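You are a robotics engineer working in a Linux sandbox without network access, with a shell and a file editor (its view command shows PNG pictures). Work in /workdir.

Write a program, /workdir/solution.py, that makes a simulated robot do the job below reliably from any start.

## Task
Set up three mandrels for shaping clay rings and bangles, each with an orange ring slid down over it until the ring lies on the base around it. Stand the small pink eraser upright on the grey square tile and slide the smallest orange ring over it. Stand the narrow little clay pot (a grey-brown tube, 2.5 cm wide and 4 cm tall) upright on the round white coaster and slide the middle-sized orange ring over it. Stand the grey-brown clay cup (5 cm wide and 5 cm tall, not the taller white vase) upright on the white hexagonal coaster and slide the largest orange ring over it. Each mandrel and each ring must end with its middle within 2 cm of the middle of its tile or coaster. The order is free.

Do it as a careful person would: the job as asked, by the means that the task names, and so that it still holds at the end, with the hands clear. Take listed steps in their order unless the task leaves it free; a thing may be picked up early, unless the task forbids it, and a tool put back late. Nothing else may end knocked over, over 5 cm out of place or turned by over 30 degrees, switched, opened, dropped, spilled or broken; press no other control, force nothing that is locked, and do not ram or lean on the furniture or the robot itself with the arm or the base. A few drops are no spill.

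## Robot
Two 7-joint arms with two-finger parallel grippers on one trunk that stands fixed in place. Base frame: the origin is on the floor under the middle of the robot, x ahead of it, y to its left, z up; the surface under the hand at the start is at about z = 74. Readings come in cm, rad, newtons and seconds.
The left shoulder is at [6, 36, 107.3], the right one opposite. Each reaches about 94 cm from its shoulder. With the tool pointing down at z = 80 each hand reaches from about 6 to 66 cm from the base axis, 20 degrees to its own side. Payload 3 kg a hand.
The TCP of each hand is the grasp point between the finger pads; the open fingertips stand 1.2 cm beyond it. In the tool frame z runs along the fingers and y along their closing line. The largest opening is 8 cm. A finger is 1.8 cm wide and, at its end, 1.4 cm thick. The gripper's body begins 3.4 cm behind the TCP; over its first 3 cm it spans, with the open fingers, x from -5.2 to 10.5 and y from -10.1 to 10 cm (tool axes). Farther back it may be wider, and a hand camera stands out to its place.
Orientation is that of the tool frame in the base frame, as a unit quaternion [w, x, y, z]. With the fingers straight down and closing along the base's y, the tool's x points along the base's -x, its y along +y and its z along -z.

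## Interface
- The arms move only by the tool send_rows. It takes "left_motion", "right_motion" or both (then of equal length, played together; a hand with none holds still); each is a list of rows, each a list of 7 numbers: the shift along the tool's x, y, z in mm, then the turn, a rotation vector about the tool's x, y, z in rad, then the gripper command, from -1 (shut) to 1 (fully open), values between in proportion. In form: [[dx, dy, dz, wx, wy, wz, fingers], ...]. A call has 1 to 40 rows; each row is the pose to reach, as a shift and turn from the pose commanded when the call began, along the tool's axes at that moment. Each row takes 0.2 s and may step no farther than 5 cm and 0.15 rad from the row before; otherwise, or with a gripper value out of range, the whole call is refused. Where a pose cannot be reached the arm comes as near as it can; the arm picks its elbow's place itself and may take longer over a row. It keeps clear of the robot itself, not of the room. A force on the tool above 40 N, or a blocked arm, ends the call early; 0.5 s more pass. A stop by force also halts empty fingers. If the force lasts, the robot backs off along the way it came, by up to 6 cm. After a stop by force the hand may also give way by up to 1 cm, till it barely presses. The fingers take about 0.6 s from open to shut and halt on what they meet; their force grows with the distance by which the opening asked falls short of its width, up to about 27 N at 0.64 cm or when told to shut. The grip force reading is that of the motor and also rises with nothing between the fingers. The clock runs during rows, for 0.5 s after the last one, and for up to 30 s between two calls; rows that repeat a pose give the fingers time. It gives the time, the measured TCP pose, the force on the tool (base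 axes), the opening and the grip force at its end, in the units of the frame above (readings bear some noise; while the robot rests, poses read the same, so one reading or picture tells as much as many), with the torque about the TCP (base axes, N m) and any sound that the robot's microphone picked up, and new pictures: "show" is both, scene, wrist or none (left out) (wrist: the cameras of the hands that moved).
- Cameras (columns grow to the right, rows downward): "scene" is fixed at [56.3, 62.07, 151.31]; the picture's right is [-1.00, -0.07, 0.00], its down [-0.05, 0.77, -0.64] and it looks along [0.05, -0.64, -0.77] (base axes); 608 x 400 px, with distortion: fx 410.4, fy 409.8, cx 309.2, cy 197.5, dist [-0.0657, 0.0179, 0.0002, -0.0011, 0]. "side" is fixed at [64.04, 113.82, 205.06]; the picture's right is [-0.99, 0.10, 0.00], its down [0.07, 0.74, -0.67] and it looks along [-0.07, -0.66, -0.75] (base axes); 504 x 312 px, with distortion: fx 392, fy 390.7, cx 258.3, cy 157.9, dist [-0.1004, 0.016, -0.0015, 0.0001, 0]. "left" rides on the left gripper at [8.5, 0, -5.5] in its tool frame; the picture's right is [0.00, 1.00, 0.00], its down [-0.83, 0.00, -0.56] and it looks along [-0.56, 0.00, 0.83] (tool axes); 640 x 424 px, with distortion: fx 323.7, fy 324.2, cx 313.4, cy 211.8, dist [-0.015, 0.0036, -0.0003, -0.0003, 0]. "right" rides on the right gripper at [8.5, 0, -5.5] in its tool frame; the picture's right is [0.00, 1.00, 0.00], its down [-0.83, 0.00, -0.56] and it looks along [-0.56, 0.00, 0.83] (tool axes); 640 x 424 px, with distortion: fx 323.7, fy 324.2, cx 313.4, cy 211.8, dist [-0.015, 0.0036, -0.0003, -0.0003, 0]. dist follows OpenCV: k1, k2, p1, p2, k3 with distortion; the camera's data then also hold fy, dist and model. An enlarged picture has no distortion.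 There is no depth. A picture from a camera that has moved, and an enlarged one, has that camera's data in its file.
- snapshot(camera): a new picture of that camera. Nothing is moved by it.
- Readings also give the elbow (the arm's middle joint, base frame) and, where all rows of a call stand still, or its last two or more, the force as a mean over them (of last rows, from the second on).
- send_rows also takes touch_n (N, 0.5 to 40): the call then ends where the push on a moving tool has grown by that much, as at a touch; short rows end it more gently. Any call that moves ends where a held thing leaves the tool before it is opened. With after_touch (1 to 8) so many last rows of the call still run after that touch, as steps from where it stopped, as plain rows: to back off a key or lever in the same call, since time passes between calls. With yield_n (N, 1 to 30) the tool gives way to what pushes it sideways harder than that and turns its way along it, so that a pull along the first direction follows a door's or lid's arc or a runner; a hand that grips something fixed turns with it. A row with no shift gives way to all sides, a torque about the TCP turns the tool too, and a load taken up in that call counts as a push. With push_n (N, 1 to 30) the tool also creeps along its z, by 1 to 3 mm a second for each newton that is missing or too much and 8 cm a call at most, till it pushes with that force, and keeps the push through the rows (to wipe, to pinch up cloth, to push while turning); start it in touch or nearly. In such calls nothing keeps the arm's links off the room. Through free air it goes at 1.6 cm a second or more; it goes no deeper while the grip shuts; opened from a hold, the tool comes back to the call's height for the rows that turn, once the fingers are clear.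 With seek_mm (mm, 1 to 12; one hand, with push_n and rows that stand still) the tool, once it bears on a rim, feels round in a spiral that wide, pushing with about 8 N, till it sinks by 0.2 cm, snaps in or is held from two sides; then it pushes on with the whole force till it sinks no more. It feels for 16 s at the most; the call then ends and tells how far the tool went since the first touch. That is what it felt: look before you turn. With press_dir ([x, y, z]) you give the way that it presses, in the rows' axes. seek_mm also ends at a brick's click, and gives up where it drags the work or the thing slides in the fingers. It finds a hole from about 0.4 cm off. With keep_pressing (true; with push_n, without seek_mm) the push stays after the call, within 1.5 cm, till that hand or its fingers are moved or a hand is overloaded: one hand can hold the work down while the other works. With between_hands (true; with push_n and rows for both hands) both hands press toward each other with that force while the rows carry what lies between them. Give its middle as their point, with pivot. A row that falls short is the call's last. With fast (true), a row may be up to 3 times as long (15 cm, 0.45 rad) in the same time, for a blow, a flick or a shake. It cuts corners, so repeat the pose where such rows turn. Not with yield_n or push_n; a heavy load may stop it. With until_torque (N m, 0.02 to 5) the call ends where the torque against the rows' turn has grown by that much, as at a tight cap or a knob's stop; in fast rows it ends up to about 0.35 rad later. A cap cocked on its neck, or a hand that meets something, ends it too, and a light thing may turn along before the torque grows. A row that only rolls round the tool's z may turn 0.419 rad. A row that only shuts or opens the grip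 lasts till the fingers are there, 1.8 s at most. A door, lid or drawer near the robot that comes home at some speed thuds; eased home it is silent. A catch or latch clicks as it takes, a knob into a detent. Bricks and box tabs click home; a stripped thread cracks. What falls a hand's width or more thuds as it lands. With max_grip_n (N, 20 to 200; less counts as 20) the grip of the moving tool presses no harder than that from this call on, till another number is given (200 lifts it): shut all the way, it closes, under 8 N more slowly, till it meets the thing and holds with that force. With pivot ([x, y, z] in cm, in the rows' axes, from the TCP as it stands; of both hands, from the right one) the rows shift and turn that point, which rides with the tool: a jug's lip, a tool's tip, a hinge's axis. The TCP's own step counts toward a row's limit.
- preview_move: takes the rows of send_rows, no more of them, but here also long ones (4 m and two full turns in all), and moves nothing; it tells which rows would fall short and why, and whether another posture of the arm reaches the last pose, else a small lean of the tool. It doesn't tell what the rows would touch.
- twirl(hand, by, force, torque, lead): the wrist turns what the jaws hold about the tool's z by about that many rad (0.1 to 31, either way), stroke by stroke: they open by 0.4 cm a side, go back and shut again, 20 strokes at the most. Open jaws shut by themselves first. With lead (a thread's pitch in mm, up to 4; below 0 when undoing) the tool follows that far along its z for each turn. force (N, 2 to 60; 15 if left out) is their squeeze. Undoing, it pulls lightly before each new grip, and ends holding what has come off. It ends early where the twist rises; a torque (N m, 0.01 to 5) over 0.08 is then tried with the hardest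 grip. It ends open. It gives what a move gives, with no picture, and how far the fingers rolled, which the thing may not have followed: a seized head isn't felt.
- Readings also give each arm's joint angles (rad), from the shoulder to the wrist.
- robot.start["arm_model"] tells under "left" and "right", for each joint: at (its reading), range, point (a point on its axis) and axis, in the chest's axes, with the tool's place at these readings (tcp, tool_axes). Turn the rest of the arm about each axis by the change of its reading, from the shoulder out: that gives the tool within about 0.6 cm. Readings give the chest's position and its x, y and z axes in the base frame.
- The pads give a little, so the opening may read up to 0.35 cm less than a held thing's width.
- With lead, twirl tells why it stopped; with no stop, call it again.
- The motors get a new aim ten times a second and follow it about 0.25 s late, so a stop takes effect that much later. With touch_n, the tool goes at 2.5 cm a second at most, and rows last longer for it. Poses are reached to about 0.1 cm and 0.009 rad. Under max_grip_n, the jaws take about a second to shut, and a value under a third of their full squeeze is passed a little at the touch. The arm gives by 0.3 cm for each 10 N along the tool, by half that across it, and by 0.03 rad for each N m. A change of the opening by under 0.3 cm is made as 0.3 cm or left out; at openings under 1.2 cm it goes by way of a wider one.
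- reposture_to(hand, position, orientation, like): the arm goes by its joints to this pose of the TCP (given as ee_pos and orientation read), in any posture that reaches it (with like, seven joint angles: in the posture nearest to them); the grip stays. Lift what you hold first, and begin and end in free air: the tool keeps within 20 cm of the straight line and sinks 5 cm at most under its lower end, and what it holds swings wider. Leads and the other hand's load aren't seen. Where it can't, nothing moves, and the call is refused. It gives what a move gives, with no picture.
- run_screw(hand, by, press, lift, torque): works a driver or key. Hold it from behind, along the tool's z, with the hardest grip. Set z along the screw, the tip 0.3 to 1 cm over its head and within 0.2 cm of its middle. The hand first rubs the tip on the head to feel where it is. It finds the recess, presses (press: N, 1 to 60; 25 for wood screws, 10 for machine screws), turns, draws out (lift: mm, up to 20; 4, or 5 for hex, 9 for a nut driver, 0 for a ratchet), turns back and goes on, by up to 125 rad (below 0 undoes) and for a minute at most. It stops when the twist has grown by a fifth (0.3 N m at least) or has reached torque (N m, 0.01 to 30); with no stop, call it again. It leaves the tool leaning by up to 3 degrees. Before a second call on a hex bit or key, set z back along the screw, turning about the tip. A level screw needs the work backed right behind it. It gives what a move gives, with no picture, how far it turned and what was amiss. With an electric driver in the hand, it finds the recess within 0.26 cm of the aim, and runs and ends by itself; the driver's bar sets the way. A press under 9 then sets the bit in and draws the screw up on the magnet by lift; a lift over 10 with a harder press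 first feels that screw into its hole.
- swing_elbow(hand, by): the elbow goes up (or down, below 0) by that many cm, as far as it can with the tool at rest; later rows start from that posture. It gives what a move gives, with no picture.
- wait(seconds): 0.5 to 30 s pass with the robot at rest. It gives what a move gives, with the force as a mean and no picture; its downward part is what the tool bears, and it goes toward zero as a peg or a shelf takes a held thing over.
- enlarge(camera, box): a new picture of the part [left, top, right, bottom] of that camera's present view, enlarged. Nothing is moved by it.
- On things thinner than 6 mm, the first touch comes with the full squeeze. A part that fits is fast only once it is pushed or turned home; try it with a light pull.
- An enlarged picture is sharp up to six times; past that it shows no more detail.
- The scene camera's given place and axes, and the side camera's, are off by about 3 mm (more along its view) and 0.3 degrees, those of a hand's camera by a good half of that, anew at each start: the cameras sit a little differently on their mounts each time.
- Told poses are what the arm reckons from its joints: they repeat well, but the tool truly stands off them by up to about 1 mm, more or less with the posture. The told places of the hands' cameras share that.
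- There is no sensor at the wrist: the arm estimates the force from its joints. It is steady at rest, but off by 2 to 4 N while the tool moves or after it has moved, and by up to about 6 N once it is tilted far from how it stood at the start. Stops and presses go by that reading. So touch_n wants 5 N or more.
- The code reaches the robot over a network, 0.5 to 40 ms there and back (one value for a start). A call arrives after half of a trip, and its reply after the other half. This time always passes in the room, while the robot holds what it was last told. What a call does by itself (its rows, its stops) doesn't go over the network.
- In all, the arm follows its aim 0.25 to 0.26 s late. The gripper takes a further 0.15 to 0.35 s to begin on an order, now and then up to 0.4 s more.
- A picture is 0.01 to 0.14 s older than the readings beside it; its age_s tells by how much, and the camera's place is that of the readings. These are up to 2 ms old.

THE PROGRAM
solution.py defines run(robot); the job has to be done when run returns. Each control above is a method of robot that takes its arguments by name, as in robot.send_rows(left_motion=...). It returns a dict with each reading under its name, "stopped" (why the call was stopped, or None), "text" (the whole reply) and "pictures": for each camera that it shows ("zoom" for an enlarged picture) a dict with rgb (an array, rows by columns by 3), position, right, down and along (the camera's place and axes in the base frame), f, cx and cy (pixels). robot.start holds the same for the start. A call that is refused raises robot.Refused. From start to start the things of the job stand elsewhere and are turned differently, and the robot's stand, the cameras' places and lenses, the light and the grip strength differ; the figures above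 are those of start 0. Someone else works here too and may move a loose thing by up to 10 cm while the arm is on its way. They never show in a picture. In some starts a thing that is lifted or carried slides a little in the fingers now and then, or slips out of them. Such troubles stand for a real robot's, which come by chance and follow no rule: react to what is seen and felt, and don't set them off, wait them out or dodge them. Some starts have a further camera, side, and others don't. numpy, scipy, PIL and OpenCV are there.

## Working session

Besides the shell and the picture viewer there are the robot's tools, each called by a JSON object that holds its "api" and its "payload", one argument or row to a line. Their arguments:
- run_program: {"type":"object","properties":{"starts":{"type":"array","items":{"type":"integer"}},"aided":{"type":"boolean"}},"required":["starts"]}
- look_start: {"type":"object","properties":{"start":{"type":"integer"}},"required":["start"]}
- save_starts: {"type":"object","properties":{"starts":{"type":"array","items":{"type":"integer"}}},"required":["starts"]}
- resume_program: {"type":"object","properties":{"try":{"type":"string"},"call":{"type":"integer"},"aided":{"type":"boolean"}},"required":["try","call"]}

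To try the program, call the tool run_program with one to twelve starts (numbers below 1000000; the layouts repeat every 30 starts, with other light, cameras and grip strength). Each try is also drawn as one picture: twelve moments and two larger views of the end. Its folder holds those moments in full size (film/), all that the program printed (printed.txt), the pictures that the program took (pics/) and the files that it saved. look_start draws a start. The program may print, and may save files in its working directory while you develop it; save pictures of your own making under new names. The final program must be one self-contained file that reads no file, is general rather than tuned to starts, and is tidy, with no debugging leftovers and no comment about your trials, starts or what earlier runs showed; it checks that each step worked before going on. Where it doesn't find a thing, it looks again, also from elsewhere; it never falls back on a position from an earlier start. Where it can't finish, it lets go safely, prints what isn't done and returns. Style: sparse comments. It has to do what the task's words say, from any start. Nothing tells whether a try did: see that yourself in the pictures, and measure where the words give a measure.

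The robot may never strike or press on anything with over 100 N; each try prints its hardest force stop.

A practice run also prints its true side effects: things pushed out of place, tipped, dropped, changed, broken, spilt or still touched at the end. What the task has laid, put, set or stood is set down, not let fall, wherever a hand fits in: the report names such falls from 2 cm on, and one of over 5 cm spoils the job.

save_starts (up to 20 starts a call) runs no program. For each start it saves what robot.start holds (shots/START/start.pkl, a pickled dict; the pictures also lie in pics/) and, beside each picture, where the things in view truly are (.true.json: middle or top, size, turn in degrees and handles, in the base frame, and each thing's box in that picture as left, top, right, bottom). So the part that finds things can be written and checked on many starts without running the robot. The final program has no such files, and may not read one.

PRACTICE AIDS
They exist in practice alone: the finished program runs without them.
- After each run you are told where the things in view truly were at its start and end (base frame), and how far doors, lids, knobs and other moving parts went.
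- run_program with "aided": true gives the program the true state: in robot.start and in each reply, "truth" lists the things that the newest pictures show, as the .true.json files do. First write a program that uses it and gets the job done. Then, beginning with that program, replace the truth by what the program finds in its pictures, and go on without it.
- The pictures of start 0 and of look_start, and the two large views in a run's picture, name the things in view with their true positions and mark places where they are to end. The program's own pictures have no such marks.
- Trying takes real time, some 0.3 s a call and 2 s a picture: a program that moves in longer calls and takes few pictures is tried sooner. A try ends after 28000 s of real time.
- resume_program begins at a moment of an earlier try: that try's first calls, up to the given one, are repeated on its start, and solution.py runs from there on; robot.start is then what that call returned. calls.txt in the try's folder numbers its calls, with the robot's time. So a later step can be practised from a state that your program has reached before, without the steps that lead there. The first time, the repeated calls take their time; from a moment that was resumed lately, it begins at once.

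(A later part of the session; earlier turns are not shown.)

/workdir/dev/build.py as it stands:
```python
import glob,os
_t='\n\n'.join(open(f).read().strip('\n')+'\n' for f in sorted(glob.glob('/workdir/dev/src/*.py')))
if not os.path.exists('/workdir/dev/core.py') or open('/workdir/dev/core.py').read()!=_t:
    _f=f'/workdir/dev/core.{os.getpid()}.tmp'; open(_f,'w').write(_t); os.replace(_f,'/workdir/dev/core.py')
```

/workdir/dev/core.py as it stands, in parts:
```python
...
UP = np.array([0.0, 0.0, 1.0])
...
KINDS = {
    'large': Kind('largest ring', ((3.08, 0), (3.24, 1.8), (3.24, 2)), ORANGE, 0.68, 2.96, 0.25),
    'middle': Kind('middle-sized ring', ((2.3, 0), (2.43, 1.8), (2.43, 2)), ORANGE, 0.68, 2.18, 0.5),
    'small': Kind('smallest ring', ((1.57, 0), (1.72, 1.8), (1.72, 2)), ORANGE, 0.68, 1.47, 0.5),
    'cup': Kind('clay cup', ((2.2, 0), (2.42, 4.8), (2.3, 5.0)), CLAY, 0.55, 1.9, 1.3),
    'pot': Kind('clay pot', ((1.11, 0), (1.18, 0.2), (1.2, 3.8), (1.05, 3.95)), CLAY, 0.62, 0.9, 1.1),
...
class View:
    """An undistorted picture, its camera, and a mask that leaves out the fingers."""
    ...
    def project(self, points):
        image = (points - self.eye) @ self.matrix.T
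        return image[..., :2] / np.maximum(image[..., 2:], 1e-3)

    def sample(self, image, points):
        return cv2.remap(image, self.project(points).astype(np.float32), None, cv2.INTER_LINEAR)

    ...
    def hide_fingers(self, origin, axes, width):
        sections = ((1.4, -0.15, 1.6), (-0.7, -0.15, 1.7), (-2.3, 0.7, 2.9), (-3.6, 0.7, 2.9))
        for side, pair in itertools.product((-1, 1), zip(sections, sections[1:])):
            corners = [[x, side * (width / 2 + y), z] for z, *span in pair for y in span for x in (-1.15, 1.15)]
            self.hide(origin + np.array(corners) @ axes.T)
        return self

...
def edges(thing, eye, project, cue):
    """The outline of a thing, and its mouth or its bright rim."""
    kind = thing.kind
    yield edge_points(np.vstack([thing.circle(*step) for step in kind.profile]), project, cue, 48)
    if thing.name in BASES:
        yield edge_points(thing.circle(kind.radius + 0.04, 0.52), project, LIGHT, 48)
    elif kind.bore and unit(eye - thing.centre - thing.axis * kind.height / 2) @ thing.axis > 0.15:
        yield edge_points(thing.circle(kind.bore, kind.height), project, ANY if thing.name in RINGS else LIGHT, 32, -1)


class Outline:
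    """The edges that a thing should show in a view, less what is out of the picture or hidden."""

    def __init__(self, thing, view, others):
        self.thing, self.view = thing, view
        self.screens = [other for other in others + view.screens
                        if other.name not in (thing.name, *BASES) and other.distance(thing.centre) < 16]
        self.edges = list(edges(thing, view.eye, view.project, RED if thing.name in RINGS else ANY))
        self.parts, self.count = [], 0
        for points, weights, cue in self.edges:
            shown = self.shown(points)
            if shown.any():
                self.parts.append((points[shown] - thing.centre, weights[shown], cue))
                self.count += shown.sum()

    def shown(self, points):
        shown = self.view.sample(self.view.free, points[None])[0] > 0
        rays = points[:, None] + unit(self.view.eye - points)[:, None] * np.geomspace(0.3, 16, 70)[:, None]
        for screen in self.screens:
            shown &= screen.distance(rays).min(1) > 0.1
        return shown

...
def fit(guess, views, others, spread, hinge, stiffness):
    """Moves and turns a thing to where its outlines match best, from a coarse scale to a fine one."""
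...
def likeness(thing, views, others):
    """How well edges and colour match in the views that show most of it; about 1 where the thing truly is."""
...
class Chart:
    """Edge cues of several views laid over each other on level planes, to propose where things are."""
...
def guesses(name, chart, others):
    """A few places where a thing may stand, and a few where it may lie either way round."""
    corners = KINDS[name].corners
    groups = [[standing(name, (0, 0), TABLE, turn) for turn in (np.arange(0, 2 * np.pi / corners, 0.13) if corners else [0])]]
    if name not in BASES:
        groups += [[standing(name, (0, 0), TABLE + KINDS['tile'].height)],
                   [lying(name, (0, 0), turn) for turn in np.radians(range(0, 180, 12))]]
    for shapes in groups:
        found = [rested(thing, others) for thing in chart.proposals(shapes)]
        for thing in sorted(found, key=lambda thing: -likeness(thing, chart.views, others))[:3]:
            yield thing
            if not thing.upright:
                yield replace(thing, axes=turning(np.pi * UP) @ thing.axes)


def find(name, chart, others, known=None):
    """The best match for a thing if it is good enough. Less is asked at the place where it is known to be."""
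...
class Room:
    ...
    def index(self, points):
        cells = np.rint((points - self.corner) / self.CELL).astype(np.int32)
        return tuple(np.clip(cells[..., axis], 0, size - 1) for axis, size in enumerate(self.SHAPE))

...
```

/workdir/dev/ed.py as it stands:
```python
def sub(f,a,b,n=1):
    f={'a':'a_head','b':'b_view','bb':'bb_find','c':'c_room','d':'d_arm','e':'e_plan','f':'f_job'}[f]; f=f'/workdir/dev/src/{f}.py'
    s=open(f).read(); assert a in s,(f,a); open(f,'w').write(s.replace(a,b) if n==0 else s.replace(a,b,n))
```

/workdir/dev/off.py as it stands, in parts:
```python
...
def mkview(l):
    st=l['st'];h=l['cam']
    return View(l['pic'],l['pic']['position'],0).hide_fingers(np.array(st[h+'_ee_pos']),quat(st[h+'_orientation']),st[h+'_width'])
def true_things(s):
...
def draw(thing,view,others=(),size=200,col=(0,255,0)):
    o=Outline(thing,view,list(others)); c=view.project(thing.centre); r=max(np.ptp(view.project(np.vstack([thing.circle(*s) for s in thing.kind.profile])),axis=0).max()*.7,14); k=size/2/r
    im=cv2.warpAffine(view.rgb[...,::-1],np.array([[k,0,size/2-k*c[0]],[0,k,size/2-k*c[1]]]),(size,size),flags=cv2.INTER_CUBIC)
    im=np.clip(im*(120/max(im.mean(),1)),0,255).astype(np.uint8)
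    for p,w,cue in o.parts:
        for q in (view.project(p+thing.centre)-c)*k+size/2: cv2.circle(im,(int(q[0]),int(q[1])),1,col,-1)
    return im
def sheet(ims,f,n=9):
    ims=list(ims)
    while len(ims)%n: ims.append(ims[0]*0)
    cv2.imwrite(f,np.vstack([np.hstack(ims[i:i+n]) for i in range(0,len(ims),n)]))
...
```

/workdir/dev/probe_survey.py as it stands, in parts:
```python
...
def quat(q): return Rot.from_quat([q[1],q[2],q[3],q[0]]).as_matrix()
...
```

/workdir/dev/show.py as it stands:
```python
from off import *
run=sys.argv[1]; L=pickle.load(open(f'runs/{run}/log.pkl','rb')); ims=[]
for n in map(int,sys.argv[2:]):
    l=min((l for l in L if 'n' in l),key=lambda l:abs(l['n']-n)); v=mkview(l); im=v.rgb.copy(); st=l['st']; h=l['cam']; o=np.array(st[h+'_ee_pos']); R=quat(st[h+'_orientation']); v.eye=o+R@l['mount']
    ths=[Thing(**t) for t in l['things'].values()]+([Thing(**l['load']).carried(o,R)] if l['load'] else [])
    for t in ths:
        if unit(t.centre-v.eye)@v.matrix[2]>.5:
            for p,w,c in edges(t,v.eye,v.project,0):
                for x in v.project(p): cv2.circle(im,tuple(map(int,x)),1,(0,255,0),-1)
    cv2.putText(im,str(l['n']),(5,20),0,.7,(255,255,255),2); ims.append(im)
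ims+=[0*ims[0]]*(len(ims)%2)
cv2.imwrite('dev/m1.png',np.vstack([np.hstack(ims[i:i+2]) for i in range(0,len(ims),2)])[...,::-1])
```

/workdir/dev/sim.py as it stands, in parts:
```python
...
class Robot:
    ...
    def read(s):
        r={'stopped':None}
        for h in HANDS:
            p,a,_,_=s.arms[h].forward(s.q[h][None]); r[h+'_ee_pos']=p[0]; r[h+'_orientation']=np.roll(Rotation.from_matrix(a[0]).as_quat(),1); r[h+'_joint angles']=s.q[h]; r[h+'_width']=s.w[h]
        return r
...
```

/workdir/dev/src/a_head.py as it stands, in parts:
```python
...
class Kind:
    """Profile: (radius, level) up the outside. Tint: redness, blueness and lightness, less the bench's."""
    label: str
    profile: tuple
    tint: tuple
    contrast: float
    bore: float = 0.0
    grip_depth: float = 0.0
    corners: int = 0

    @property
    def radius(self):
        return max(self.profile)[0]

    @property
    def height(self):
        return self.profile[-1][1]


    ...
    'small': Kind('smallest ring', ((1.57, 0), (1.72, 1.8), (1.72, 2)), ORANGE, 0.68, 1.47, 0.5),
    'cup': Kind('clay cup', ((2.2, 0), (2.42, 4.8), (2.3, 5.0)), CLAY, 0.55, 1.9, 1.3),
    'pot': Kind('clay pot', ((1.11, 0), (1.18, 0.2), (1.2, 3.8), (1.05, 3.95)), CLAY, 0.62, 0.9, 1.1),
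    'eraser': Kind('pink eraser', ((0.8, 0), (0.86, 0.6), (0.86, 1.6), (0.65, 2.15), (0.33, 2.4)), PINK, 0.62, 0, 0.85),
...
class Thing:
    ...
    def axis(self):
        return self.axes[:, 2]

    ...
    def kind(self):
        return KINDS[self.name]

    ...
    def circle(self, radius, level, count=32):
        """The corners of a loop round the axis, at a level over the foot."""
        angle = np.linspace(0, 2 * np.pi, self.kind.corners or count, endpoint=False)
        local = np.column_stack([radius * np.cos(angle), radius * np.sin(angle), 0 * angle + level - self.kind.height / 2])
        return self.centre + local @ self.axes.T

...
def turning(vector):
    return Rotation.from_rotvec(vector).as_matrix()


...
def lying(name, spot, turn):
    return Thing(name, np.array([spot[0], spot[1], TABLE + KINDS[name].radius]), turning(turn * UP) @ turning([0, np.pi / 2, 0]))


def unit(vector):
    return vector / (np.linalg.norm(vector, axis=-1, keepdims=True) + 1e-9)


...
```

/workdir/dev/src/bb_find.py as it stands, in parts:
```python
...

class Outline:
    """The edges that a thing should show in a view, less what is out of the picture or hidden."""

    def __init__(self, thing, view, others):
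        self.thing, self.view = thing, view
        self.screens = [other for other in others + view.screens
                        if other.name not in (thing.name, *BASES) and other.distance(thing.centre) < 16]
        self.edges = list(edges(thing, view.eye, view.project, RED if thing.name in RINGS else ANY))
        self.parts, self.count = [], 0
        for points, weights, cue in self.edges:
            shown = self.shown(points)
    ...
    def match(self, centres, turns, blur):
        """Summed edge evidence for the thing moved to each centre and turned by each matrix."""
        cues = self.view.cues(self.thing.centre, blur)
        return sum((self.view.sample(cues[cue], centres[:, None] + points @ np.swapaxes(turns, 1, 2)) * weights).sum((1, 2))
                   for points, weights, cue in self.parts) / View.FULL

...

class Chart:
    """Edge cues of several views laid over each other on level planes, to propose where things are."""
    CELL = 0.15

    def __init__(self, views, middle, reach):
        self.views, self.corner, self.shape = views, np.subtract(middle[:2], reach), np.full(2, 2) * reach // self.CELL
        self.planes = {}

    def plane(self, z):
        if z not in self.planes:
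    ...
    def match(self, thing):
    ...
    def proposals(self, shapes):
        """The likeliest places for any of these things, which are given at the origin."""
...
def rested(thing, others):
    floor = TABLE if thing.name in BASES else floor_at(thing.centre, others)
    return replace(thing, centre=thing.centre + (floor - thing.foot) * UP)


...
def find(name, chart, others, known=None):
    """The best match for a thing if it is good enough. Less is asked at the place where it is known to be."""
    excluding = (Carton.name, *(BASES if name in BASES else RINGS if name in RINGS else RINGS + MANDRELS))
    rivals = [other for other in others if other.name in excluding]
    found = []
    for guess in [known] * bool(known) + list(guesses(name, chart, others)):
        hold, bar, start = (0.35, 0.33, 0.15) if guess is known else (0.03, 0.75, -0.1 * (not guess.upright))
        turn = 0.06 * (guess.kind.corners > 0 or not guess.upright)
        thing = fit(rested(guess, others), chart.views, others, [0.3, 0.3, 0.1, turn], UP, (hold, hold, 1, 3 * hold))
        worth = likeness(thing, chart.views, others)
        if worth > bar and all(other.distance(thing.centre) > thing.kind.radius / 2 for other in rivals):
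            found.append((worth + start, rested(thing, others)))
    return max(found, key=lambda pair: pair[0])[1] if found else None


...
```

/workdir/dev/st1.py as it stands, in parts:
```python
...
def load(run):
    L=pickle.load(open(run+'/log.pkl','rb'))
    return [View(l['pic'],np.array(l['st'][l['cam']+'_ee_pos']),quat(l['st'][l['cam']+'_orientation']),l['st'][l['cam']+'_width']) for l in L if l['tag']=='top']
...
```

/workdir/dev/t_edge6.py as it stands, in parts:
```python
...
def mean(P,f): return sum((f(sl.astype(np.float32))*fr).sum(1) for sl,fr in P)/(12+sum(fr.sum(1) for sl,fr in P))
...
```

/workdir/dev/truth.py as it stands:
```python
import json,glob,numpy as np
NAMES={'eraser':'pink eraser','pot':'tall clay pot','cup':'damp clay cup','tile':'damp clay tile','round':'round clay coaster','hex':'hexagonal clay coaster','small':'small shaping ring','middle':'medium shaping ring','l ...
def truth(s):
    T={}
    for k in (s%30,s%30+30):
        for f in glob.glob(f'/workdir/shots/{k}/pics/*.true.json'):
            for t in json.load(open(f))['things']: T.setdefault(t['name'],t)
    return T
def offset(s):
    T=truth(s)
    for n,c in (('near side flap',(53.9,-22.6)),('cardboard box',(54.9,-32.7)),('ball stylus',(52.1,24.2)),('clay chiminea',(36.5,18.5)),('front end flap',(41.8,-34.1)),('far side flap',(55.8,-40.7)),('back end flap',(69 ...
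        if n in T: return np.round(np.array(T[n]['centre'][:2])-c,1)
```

```bash
cd /workdir; cat > dev/crop.py <<'E'
from off import *
run,name=sys.argv[1:3]; L=[l for l in pickle.load(open(f'runs/{run}/log.pkl','rb')) if 'n' in l]; ims=[]
for l in L:
    if any(int(a.split('-')[0])<=l['n']<=int(a.split('-')[-1]) for a in sys.argv[3:]):
        v=mkview(l); st=l['st']; h=l['cam']; o=np.array(st[h+'_ee_pos']); R=quat(st[h+'_orientation']); v.eye=o+R@l['mount']
        c=np.array(l['truth'][name]['centre']); p=v.project(c); size=213; r=max(KINDS[name].radius,KINDS[name].height/2)*1.9*324/((c-v.eye)@v.matrix[2]); k=size/2/r
        im=cv2.warpAffine(v.rgb[...,::-1],np.array([[k,0,size/2-k*p[0]],[0,k,size/2-k*p[1]]]),(size,size),flags=cv2.INTER_CUBIC); im=np.clip(im*(120/max(im.mean(),1)),0,255).astype(np.uint8)
        cv2.putText(im,str(l['n']),(5,20),0,.6,(0,255,0),2); ims.append(im)
sheet(ims,'dev/m1.png',6)
E
python3 dev/crop.py 026_start402 pot 235-304 342-344 498; cp dev/m1.png dev/m2.png; python3 dev/show.py 026_start403 360 362 365 202; cp dev/m1.png dev/m3.png;  python3 dev/show.py 026_start409 274 276 279 115
```

```text
(no output)
```

View /workdir/dev/m2.png

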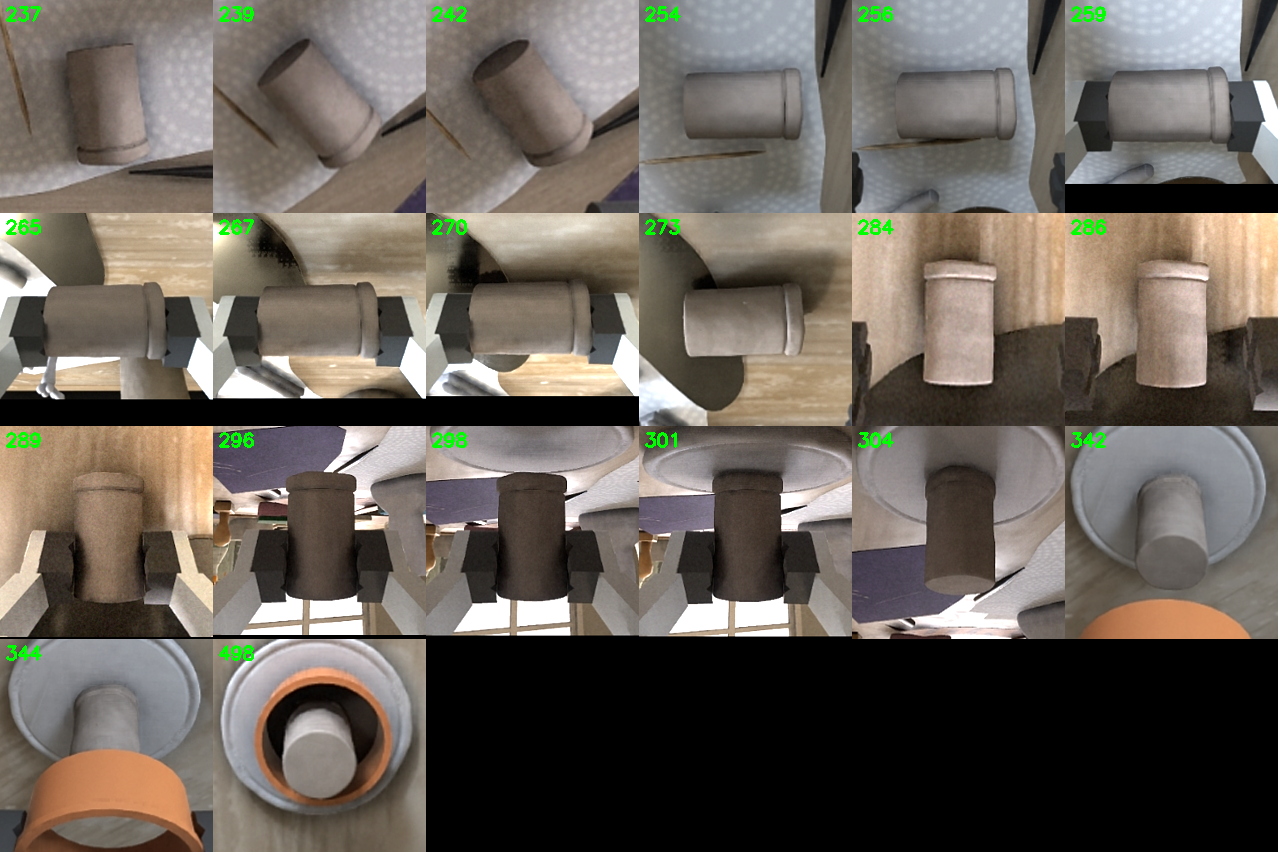

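View /workdir/dev/m1.png

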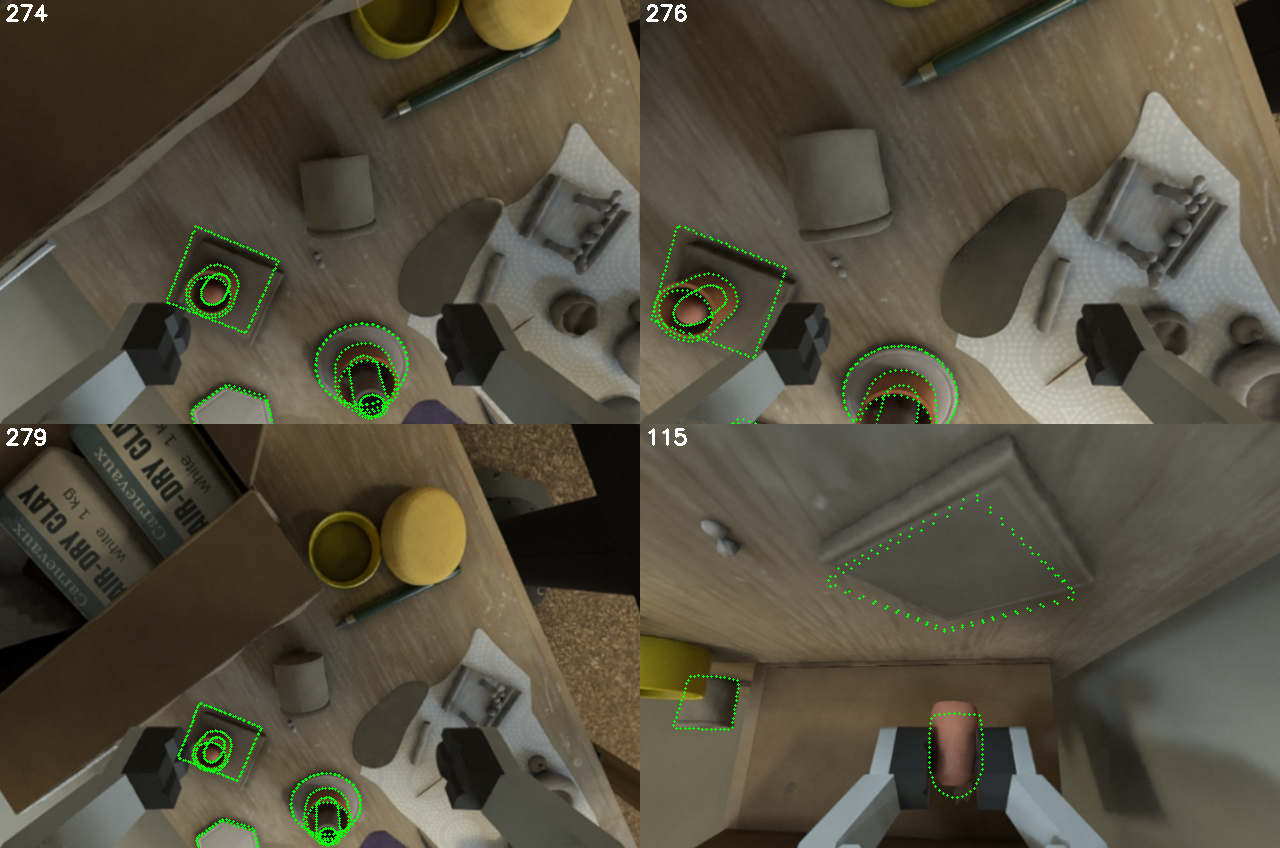

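```bash
cd /workdir; cat > dev/t_lying.py <<'E'
from off import *
import re
# run, name, last call of look_round (3 views), true direction
CASES=[('026_start402','eraser',94,-71),('026_start402','pot',242,5),('026_start402','cup',382,57),('026_start402','cup',404,58),('026_start403','eraser',68,-28),('026_start403','pot',188,-44),('026_start403','pot',210,-44),('026_start403','cup',344,60),('026_start403','cup',365,65),
('026_start400','eraser',64,58),('026_start400','eraser',83,56),('026_start400','pot',176,-32),('026_start400','cup',249,47),('026_start400','cup',276,142),('026_start409','eraser',78,56),('026_start409','eraser',97,53),('026_start409','pot',188,-100),('026_start409','cup',279,69)]
def vw(l):
    st=l['st']; h=l['cam']; o=np.array(st[h+'_ee_pos']); R=quat(st[h+'_orientation']); v=View(l['pic'],o+R@l['mount'],l['wood']); v.hide_fingers(o,R,st[h+'_width']); return v
_L={}
def case(run,name,n):
    if run not in _L: _L.clear(); _L[run]=[l for l in pickle.load(open(f'runs/{run}/log.pkl','rb')) if 'n' in l]
    ls=[l for l in _L[run] if l['n']<=n][-3:]; others=[Thing(**t) for k,t in ls[-1]['things'].items() if k!=name]
    return [vw(l) for l in ls],others,ls[-1]['truth'][name]
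if __name__=='__main__':
  for run,name,n,d in CASES:
    V,others,t=case(run,name,n); out=[]
    for dd in (d,d+180):
        th=lying(name,t['centre'],np.radians(dd)); th.centre[2]=max(t['centre'][2],th.centre[2]-.05); th=fit(th,V,others,[.3,.3,.1,.06],UP,(.03,.03,1,.09)); out.append(likeness(th,V,others))
    ch=Chart(V,np.array(t['centre'][:2])+[1,1],15); G=[g for g in guesses(name,ch,others) if not g.upright]; g=min(G,key=lambda g:np.linalg.norm(g.centre[:2]-t['centre'][:2])+2*(1-g.axis[:2]@[np.cos(np.radians(d)),np.sin(np.radians(d))])) if G else None
    r=find(name,ch,others); ang=lambda x:round((np.degrees(np.arctan2(x.axis[1],x.axis[0]))-d+180)%360-180)
    print(run[-3:],name,n,t['tilt'],'right/wrong',np.round(out,2),'guess',g and ((g.centre[:2]-t['centre'][:2]).round(1),ang(g)),'found',r and ((r.centre-t['centre']).round(1),ang(r),round(np.degrees(np.arccos(r.axis[2])))))
E
time python3 dev/t_lying.py | sed 's/array//g;s/  */ /g'
```

```text
402 eraser 94 90 right/wrong [1.03 0.92] guess (([-0. , 0.2]), -1) found (([-0.1, 0.1, 0.1]), 0, 90)
402 pot 242 89 right/wrong [0.71 0.8 ] guess (([-10.6, -0.6]), -17) found None
402 cup 382 88 right/wrong [0.97 0.83] guess (([-0.2, 0.1]), 3) found (([-0.1, 0.1, 0. ]), 0, 90)
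402 cup 404 88 right/wrong [0.99 0.78] guess (([-0.2, 0.1]), 2) found (([-0.2, -0. , 0. ]), -1, 90)
403 eraser 68 90 right/wrong [0.96 0.58] guess (([-0.1, -0.2]), 4) found (([ 0.1, -0.1, 0.1]), 1, 90)
403 pot 188 75 right/wrong [0.7 0.54] guess (([0.1, 0.3]), 8) found (([ 0. , -0.2, -0.4]), 0, 90)
403 pot 210 75 right/wrong [0.76 0.73] guess (([-0.4, 0.4]), 8) found (([-0. , 0.1, -0.4]), 4, 90)
403 cup 344 89 right/wrong [0.89 0.8 ] guess (([0.2, 0.3]), 0) found (([ 0.1, -0.1, 0. ]), 0, 90)
403 cup 365 89 right/wrong [0.89 0.81] guess (([-0. , -0.7]), -89) found None
400 eraser 64 90 right/wrong [1.01 0.76] guess (([-0.2, -0.1]), 2) found (([-0.1, 0. , 0.1]), 0, 90)
400 eraser 83 90 right/wrong [1.08 0.95] guess (([-0.1, -0.1]), 4) found (([0. , 0.1, 0.1]), 0, 90)
400 pot 176 89 right/wrong [0.88 0.64] guess (([ 0.2, -0.1]), -4) found (([0.1, 0.1, 0. ]), 0, 90)
400 cup 249 90 right/wrong [0.84 0.7 ] guess (([0.1, 0.4]), 1) found (([-0.3, -0.3, 0.1]), 0, 90)
400 cup 276 90 right/wrong [0.92 0.56] guess (([1.3, 0.2]), 2) found (([0.1, 0.1, 0.1]), 0, 90)
409 eraser 78 67 right/wrong [0.97 0.78] guess (([-0.2, -0.1]), 4) found (([-0.1, 0.1, -0.3]), 0, 90)
409 eraser 97 67 right/wrong [1. 0.86] guess (([-0.1, -0.1]), -5) found (([ 0. , 0. , -0.3]), -2, 90)
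409 pot 188 89 right/wrong [1.06 0.65] guess (([-0.1, 0.1]), 4) found (([-0.1, 0. , 0. ]), 1, 90)
409 cup 279 88 right/wrong [0.85 0.85] guess (([-0., -0.]), 87) found None
real	0m15.777s
user	0m15.563s
sys	0m0.497s
```

```bash
cd /workdir; python3 - <<'E'
import sys; sys.path.insert(0,'dev')
from ed import sub
sub('a',"    corners: int = 0\n","    lip: float = 0.0\n    corners: int = 0\n")
sub('a',"CLAY, 0.55, 1.9, 1.3)","CLAY, 0.55, 1.9, 1.3, 4.3)")
sub('a',"CLAY, 0.62, 0.9, 1.1)","CLAY, 0.62, 0.9, 1.1, 3.35)")
sub('bb','''    """The outline of a thing, and its mouth or its bright rim."""''','''    """The outline of a thing, its mouth or its bright rim, and if it lies the crease under its lip."""''')
sub('bb','''ANY if thing.name in RINGS else LIGHT, 32, -1)
''','''ANY if thing.name in RINGS else LIGHT, 32, -1)
    if kind.lip and not thing.upright:
        points = thing.circle(kind.radius - 0.05, kind.lip, 64)
        points = points[unit(points - points.mean(0)) @ unit(eye - thing.centre) > 0.4]
        across = np.angle((project(points + 0.1 * thing.axis) - project(points)) @ [1, 1j])
        yield points, np.column_stack([np.cos(2 * across), np.sin(2 * across)]), ANY
''')
sub('bb','''            shown = self.shown(points)
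            if shown.any():''','''            if len(points) and (shown := self.shown(points)).any():''')
sub('bb','''            yield thing
            if not thing.upright:
                yield replace(thing, axes=turning(np.pi * UP) @ thing.axes)
''','''            for quarters in range(1 if thing.upright else 4):
                yield replace(thing, axes=turning(quarters * np.pi / 2 * UP) @ thing.axes)
''')
E
time python3 dev/t_lying.py | sed 's/array//g;s/  */ /g'
cat > dev/t_ly2.py <<'E'
from t_lying import *
ims=[]
for run,name,n,d in CASES:
    if name=='eraser' or n in(210,404): continue
    V,others,t=case(run,name,n); th=lying(name,t['centre'],np.radians(d)); th.centre[2]=max(t['centre'][2],th.centre[2]-.05); th=fit(th,V,others,[.3,.3,.1,.06],UP,(.03,.03,1,.09))
    ims+=[draw(th,v,others,213) for v in V]
sheet(ims,'dev/m1.png',6)
E
python3 dev/t_ly2.py
```

```text
402 eraser 94 90 right/wrong [1.03 0.92] guess (([-0. , 0.2]), -1) found (([-0.1, 0.1, 0.1]), 0, 90)
402 pot 242 89 right/wrong [0.37 0.55] guess (([ 0.2, -2.7]), -5) found None
402 cup 382 88 right/wrong [0.97 0.72] guess (([-0.4, 0.4]), -3) found (([-0.1, 0.1, 0. ]), 0, 90)
402 cup 404 88 right/wrong [1.01 0.73] guess (([-0.6, 0.2]), -4) found (([-0.2, 0. , 0. ]), 0, 90)
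403 eraser 68 90 right/wrong [0.96 0.58] guess (([-0.1, -0.2]), 4) found (([ 0.1, -0.1, 0.1]), 1, 90)
403 pot 188 75 right/wrong [0.64 0.47] guess (([-0.4, 0.4]), -4) found None
403 pot 210 75 right/wrong [0.72 0.49] guess (([8. , 4.1]), -28) found None
403 cup 344 89 right/wrong [0.93 0.77] guess (([-0.2, 0.3]), 6) found (([ 0.1, -0.1, 0. ]), 0, 90)
403 cup 365 89 right/wrong [0.87 0.46] guess (([-0.5, -0.4]), 1) found (([-0.1, -0.2, 0. ]), -1, 90)
400 eraser 64 90 right/wrong [1.01 0.76] guess (([-0.2, -0.1]), 2) found (([-0.1, 0. , 0.1]), 0, 90)
400 eraser 83 90 right/wrong [1.08 0.95] guess (([-0.1, -0.1]), 4) found (([0. , 0.1, 0.1]), 0, 90)
400 pot 176 89 right/wrong [0.77 0.54] guess (([-0.5, 0.4]), -4) found (([0.1, 0. , 0. ]), 1, 90)
400 cup 249 90 right/wrong [0.71 0.79] guess (([-0.2, 0.7]), 7) found (([-0.5, -0.5, 0.1]), -177, 90)
400 cup 276 90 right/wrong [0.75 0.25] guess (([ 0.2, -0.2]), -10) found None
409 eraser 78 67 right/wrong [0.97 0.78] guess (([-0.2, -0.1]), 4) found (([-0.1, 0.1, -0.3]), 0, 90)
409 eraser 97 67 right/wrong [1. 0.86] guess (([-0.1, -0.1]), -5) found (([ 0. , 0. , -0.3]), -2, 90)
409 pot 188 89 right/wrong [0.97 0.68] guess (([0.1, 0.7]), 4) found (([-0., 0., 0.]), 1, 90)
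409 cup 279 88 right/wrong [0.93 0.84] guess (([-0.4, 0.1]), -3) found (([-0. , -0. , 0.2]), 0, 90)
real	0m20.714s
user	0m20.476s
sys	0m0.537s
```

View /workdir/dev/m1.png

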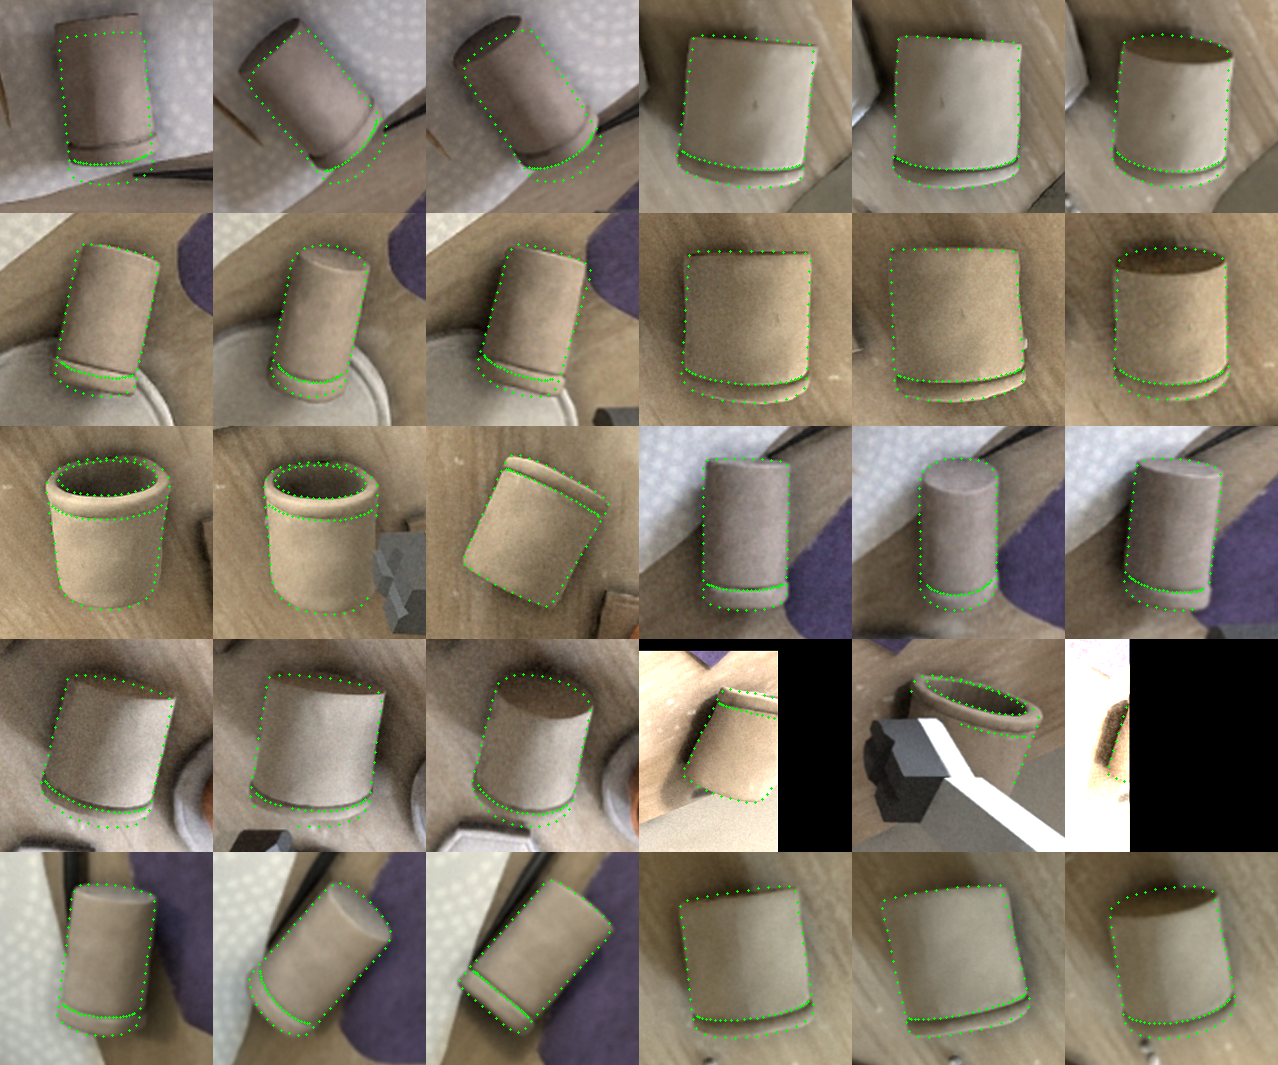

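```bash
cd /workdir; python3 - <<'E'
import sys; sys.path.insert(0,'dev')
from ed import sub
sub('a',"    lip: float = 0.0\n","")
sub('a',"CLAY, 0.55, 1.9, 1.3, 4.3)","CLAY, 0.55, 1.9, 1.3)")
sub('a',"CLAY, 0.62, 0.9, 1.1, 3.35)","CLAY, 0.62, 0.9, 1.1)")
sub('bb','''    """The outline of a thing, its mouth or its bright rim, and if it lies the crease under its lip."""''','''    """The outline of a thing, and its mouth or its bright rim."""''')
src=open('dev/src/bb_find.py').read()
sub('bb',src[src.index("    if kind.lip and not"):src.index("\n\nclass Outline")],'')
sub('bb','''            if len(points) and (shown := self.shown(points)).any():''','''            shown = self.shown(points)
            if shown.any():''')
sub('bb','''class Chart:
''','''def lip_evidence(thing, views):
    """Over zero if the crease under the lip of a lying pot or cup shows at the end that is taken for its mouth."""
    if thing.upright or thing.kind.tint != CLAY:
        return 0.0
    depths, total = np.arange(0.3, 1.15, 0.05), 0.0
    for view, (sign, levels) in itertools.product(views, ((1, thing.kind.height - depths), (-1, depths))):
        loops = np.array([thing.circle(thing.kind.radius - 0.1, level, 48) for level in levels])
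        facing = unit(loops[0] - loops[0].mean(0)) @ unit(view.eye - thing.centre) > 0.6
        facing &= view.sample(view.free, loops).all(0)
        if facing.any():
            light = view.sample(view.log, loops[:, facing]).mean((1, 2))
            banks = np.minimum(np.maximum.accumulate(light), np.maximum.accumulate(light[::-1])[::-1])
            total += sign * min((banks - light).max(), 0.15)
    return np.clip(total, -0.15, 0.15)


class Chart:
''')
sub('bb',"found.append((worth + start, rested(thing, others)))","found.append((worth + start + lip_evidence(thing, chart.views), rested(thing, others)))")
s=open('dev/t_lying.py').read()
s=s.replace("out.append(likeness(th,V,others))","out+=[likeness(th,V,others),*[lip_evidence(th,[v]) for v in V]]").replace("'right/wrong',","")
open('dev/t_lying.py','w').write(s)
E
time python3 dev/t_lying.py | sed 's/array//g;s/  */ /g'
```

```text
402 eraser 94 90 [1.03 0. 0. 0. 0.92 0. 0. 0. ] guess (([-0. , 0.2]), -1) found (([-0.1, 0.1, 0.1]), 0, 90)
402 pot 242 89 [ 0.71 0.14 0.14 0.14 0.8 -0.14 -0.14 -0.14] guess (([-10.6, -0.6]), -17) found None
402 cup 382 88 [ 0.97 0.15 0.14 0.14 0.83 -0.15 -0.14 -0.14] guess (([-0.2, 0.1]), 3) found (([-0.1, 0.1, 0. ]), 0, 90)
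402 cup 404 88 [ 0.99 0.15 0.15 0.14 0.78 -0.15 -0.14 -0.14] guess (([-0.2, 0.1]), 2) found (([-0.2, -0. , 0. ]), -1, 90)
403 eraser 68 90 [0.96 0. 0. 0. 0.58 0. 0. 0. ] guess (([-0.1, -0.2]), 4) found (([ 0.1, -0.1, 0.1]), 1, 90)
403 pot 188 75 [ 0.7 0.14 0.14 0.13 0.54 -0.14 -0. -0.15] guess (([0.1, 0.3]), 8) found (([ 0. , -0.2, -0.4]), 0, 90)
403 pot 210 75 [ 0.76 0.14 0.15 0.13 0.73 -0.14 -0.15 -0.13] guess (([-0.4, 0.4]), 8) found (([-0. , 0.1, -0.4]), 4, 90)
403 cup 344 89 [ 0.89 0.13 0.14 0.15 0.8 -0.14 -0.13 -0.14] guess (([0.2, 0.3]), 0) found (([ 0.1, -0.1, 0. ]), 0, 90)
403 cup 365 89 [ 0.89 0.14 0.15 0.14 0.81 -0.13 -0.11 -0.14] guess (([-0. , -0.7]), 1) found (([-0.1, -0.2, 0. ]), -1, 90)
400 eraser 64 90 [1.01 0. 0. 0. 0.76 0. 0. 0. ] guess (([-0.2, -0.1]), 2) found (([-0.1, 0. , 0.1]), 0, 90)
400 eraser 83 90 [1.08 0. 0. 0. 0.95 0. 0. 0. ] guess (([-0.1, -0.1]), 4) found (([0. , 0.1, 0.1]), 0, 90)
400 pot 176 89 [ 0.88 0.14 0.06 0.12 0.64 -0.14 -0.08 -0.13] guess (([ 0.2, -0.1]), -4) found (([0.1, 0.1, 0. ]), 0, 90)
400 cup 249 90 [ 0.84 0. -0. 0. 0.7 0.01 -0.01 -0.01] guess (([0.1, 0.4]), 1) found (([-0.3, -0.3, 0.1]), 0, 90)
400 cup 276 90 [ 0.92 0.15 0.15 -0.04 0.56 -0.15 -0.15 0.02] guess (([1.3, 0.2]), 2) found (([0.1, 0.1, 0.1]), 0, 90)
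409 eraser 78 67 [0.97 0. 0. 0. 0.78 0. 0. 0. ] guess (([-0.2, -0.1]), 4) found (([-0.1, 0.1, -0.3]), 0, 90)
409 eraser 97 67 [1. 0. 0. 0. 0.86 0. 0. 0. ] guess (([-0.1, -0.1]), -5) found (([ 0. , 0. , -0.3]), -2, 90)
409 pot 188 89 [ 1.06 0.13 0.09 0.14 0.65 -0.07 -0. -0.15] guess (([-0.1, 0.1]), 4) found (([-0.1, 0. , 0. ]), 1, 90)
409 cup 279 88 [ 0.85 -0.01 0.02 0.01 0.85 0. -0.02 -0.01] guess (([-0., -0.]), -3) found (([-0.1, -0.3, 0.2]), -1, 90)
real	0m17.538s
user	0m17.346s
sys	0m0.484s
```

```bash
cd /workdir; for d in 0.0 0.15; do sed -i "s/depths, total = np.arange([0-9.]*, 1.15/depths, total = np.arange($d, 1.15/" dev/src/bb_find.py; python3 dev/t_lying.py | grep -v eraser | sed 's/array//g;s/  */ /g;s/guess.*found/found/'; echo; done
cat > dev/t_ly3.py <<'E'
from t_lying import *
ims=[]
for run,name,n,d in CASES:
    V,others,t=case(run,name,n)
    ch=Chart(V,np.array(t['centre'][:2])+[1,1],15); shapes=[lying(name,(0,0),turn) for turn in np.radians(range(0,180,12))]
    M=np.array([ch.match(s) for s in shapes]); best=M.max(0); i=np.rint((np.array(t['centre'][:2])-ch.corner)/ch.CELL).astype(int); loc=best[i[0]-4:i[0]+5,i[1]-4:i[1]+5].max()
    peaks=best[(best==ndimage.maximum_filter(best,11))]; P=list(ch.proposals(shapes)); lk=[likeness(p,V,others) for p in P]; ds=[np.linalg.norm(p.centre[:2]-t['centre'][:2]) for p in P]; k=np.argmin(ds)
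    print(run[-3:],name,n,f'match {loc:.2f} rank {(peaks>loc).sum()} nearest {ds[k]:.1f} like {lk[k]:.2f} rank {(np.array(lk)>lk[k]).sum()}')
E
python3 dev/t_ly3.py
```

```text
402 pot 242 89 [ 0.71 0.14 0.15 0.14 0.8 -0.14 -0.15 -0.14] found None
402 cup 382 88 [ 0.97 0.15 0.14 0.14 0.83 -0.15 -0.14 -0.14] found (([-0.1, 0.1, 0. ]), 0, 90)
402 cup 404 88 [ 0.99 0.15 0.15 0.14 0.78 -0.15 -0.14 -0.14] found (([-0.2, -0. , 0. ]), -1, 90)
403 pot 188 75 [ 0.7 0.14 0.13 0.13 0.54 -0.13 -0.13 -0.14] found (([ 0. , -0.2, -0.4]), 0, 90)
403 pot 210 75 [ 0.76 0.14 0.14 0.13 0.73 -0.13 -0.14 -0.13] found (([-0. , 0.1, -0.4]), 4, 90)
403 cup 344 89 [ 0.89 0.13 0.14 0.15 0.8 -0.14 -0.13 -0.14] found (([ 0.1, -0.1, 0. ]), 0, 90)
403 cup 365 89 [ 0.89 0.07 0.12 0.14 0.81 -0.06 -0.1 -0.14] found (([-0.1, -0.2, 0. ]), -1, 90)
400 pot 176 89 [ 0.88 0.14 0.06 0.12 0.64 -0.14 -0.08 -0.13] found (([0.1, 0.1, 0. ]), 0, 90)
400 cup 249 90 [ 0.84 0.15 0.14 0.15 0.7 -0.13 -0.15 -0.15] found (([-0.3, -0.3, 0.1]), 0, 90)
400 cup 276 90 [ 0.92 0.09 0.15 -0.05 0.56 -0.07 -0.15 0.02] found (([0.1, 0.1, 0.1]), 0, 90)
409 pot 188 89 [ 1.06 0.13 0.09 0.14 0.65 -0.15 -0.1 -0.11] found (([-0.1, 0. , 0. ]), 1, 90)
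409 cup 279 88 [ 0.85 0.13 0.06 0.15 0.85 -0.12 -0.08 -0.15] found (([-0.1, -0.3, 0.2]), -1, 90)

402 pot 242 89 [ 0.71 0.14 0.15 0.14 0.8 -0.14 -0.15 -0.14] found None
402 cup 382 88 [ 0.97 0.15 0.14 0.14 0.83 -0.15 -0.14 -0.14] found (([-0.1, 0.1, 0. ]), 0, 90)
402 cup 404 88 [ 0.99 0.15 0.15 0.14 0.78 -0.15 -0.14 -0.14] found (([-0.2, -0. , 0. ]), -1, 90)
403 pot 188 75 [ 0.7 0.14 0.14 0.13 0.54 -0.13 -0.14 -0.14] found (([ 0. , -0.2, -0.4]), 0, 90)
403 pot 210 75 [ 0.76 0.14 0.14 0.13 0.73 -0.14 -0.14 -0.13] found (([-0. , 0.1, -0.4]), 4, 90)
403 cup 344 89 [ 0.89 0.13 0.14 0.15 0.8 -0.14 -0.13 -0.14] found (([ 0.1, -0.1, 0. ]), 0, 90)
403 cup 365 89 [ 0.89 0.1 0.14 0.14 0.81 -0.13 -0.11 -0.14] found (([-0.1, -0.2, 0. ]), -1, 90)
400 pot 176 89 [ 0.88 0.14 0.06 0.12 0.64 -0.14 -0.08 -0.13] found (([0.1, 0.1, 0. ]), 0, 90)
400 cup 249 90 [ 0.84 0.06 0.1 0.05 0.7 -0.05 -0.02 -0.04] found (([-0.3, -0.3, 0.1]), 0, 90)
400 cup 276 90 [ 0.92 0.15 0.15 -0.05 0.56 -0.15 -0.15 0.02] found (([0.1, 0.1, 0.1]), 0, 90)
409 pot 188 89 [ 1.06 0.13 0.09 0.14 0.65 -0.15 -0.1 -0.15] found (([-0.1, 0. , 0. ]), 1, 90)
409 cup 279 88 [ 0.85 0.14 0.13 0.08 0.85 -0.15 -0.15 -0.11] found (([-0.1, -0.3, 0.2]), -1, 90)

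402 eraser 94 match 0.80 rank 0 nearest 0.3 like 0.64 rank 0
402 pot 242 match 0.55 rank 2 nearest 0.6 like 0.12 rank 4
402 cup 382 match 0.62 rank 1 nearest 0.2 like 0.73 rank 0
402 cup 404 match 0.65 rank 0 nearest 0.2 like 0.73 rank 0
403 eraser 68 match 0.81 rank 0 nearest 0.2 like 0.52 rank 0
403 pot 188 match 0.50 rank 0 nearest 0.3 like 0.40 rank 0
403 pot 210 match 0.57 rank 0 nearest 0.5 like 0.51 rank 0
403 cup 344 match 0.67 rank 0 nearest 0.4 like 0.49 rank 0
403 cup 365 match 0.52 rank 1 nearest 0.7 like 0.46 rank 0
400 eraser 64 match 0.83 rank 0 nearest 0.2 like 0.86 rank 0
400 eraser 83 match 0.82 rank 0 nearest 0.1 like 0.88 rank 0
400 pot 176 match 0.52 rank 1 nearest 0.3 like 0.24 rank 2
400 cup 249 match 0.62 rank 0 nearest 0.4 like 0.34 rank 1
400 cup 276 match 0.50 rank 1 nearest 1.3 like 0.13 rank 1
409 eraser 78 match 0.82 rank 0 nearest 0.2 like 0.78 rank 0
409 eraser 97 match 0.82 rank 0 nearest 0.1 like 0.98 rank 0
409 pot 188 match 0.67 rank 0 nearest 0.1 like 0.74 rank 0
409 cup 279 match 0.68 rank 0 nearest 0.1 like 0.50 rank 2
```

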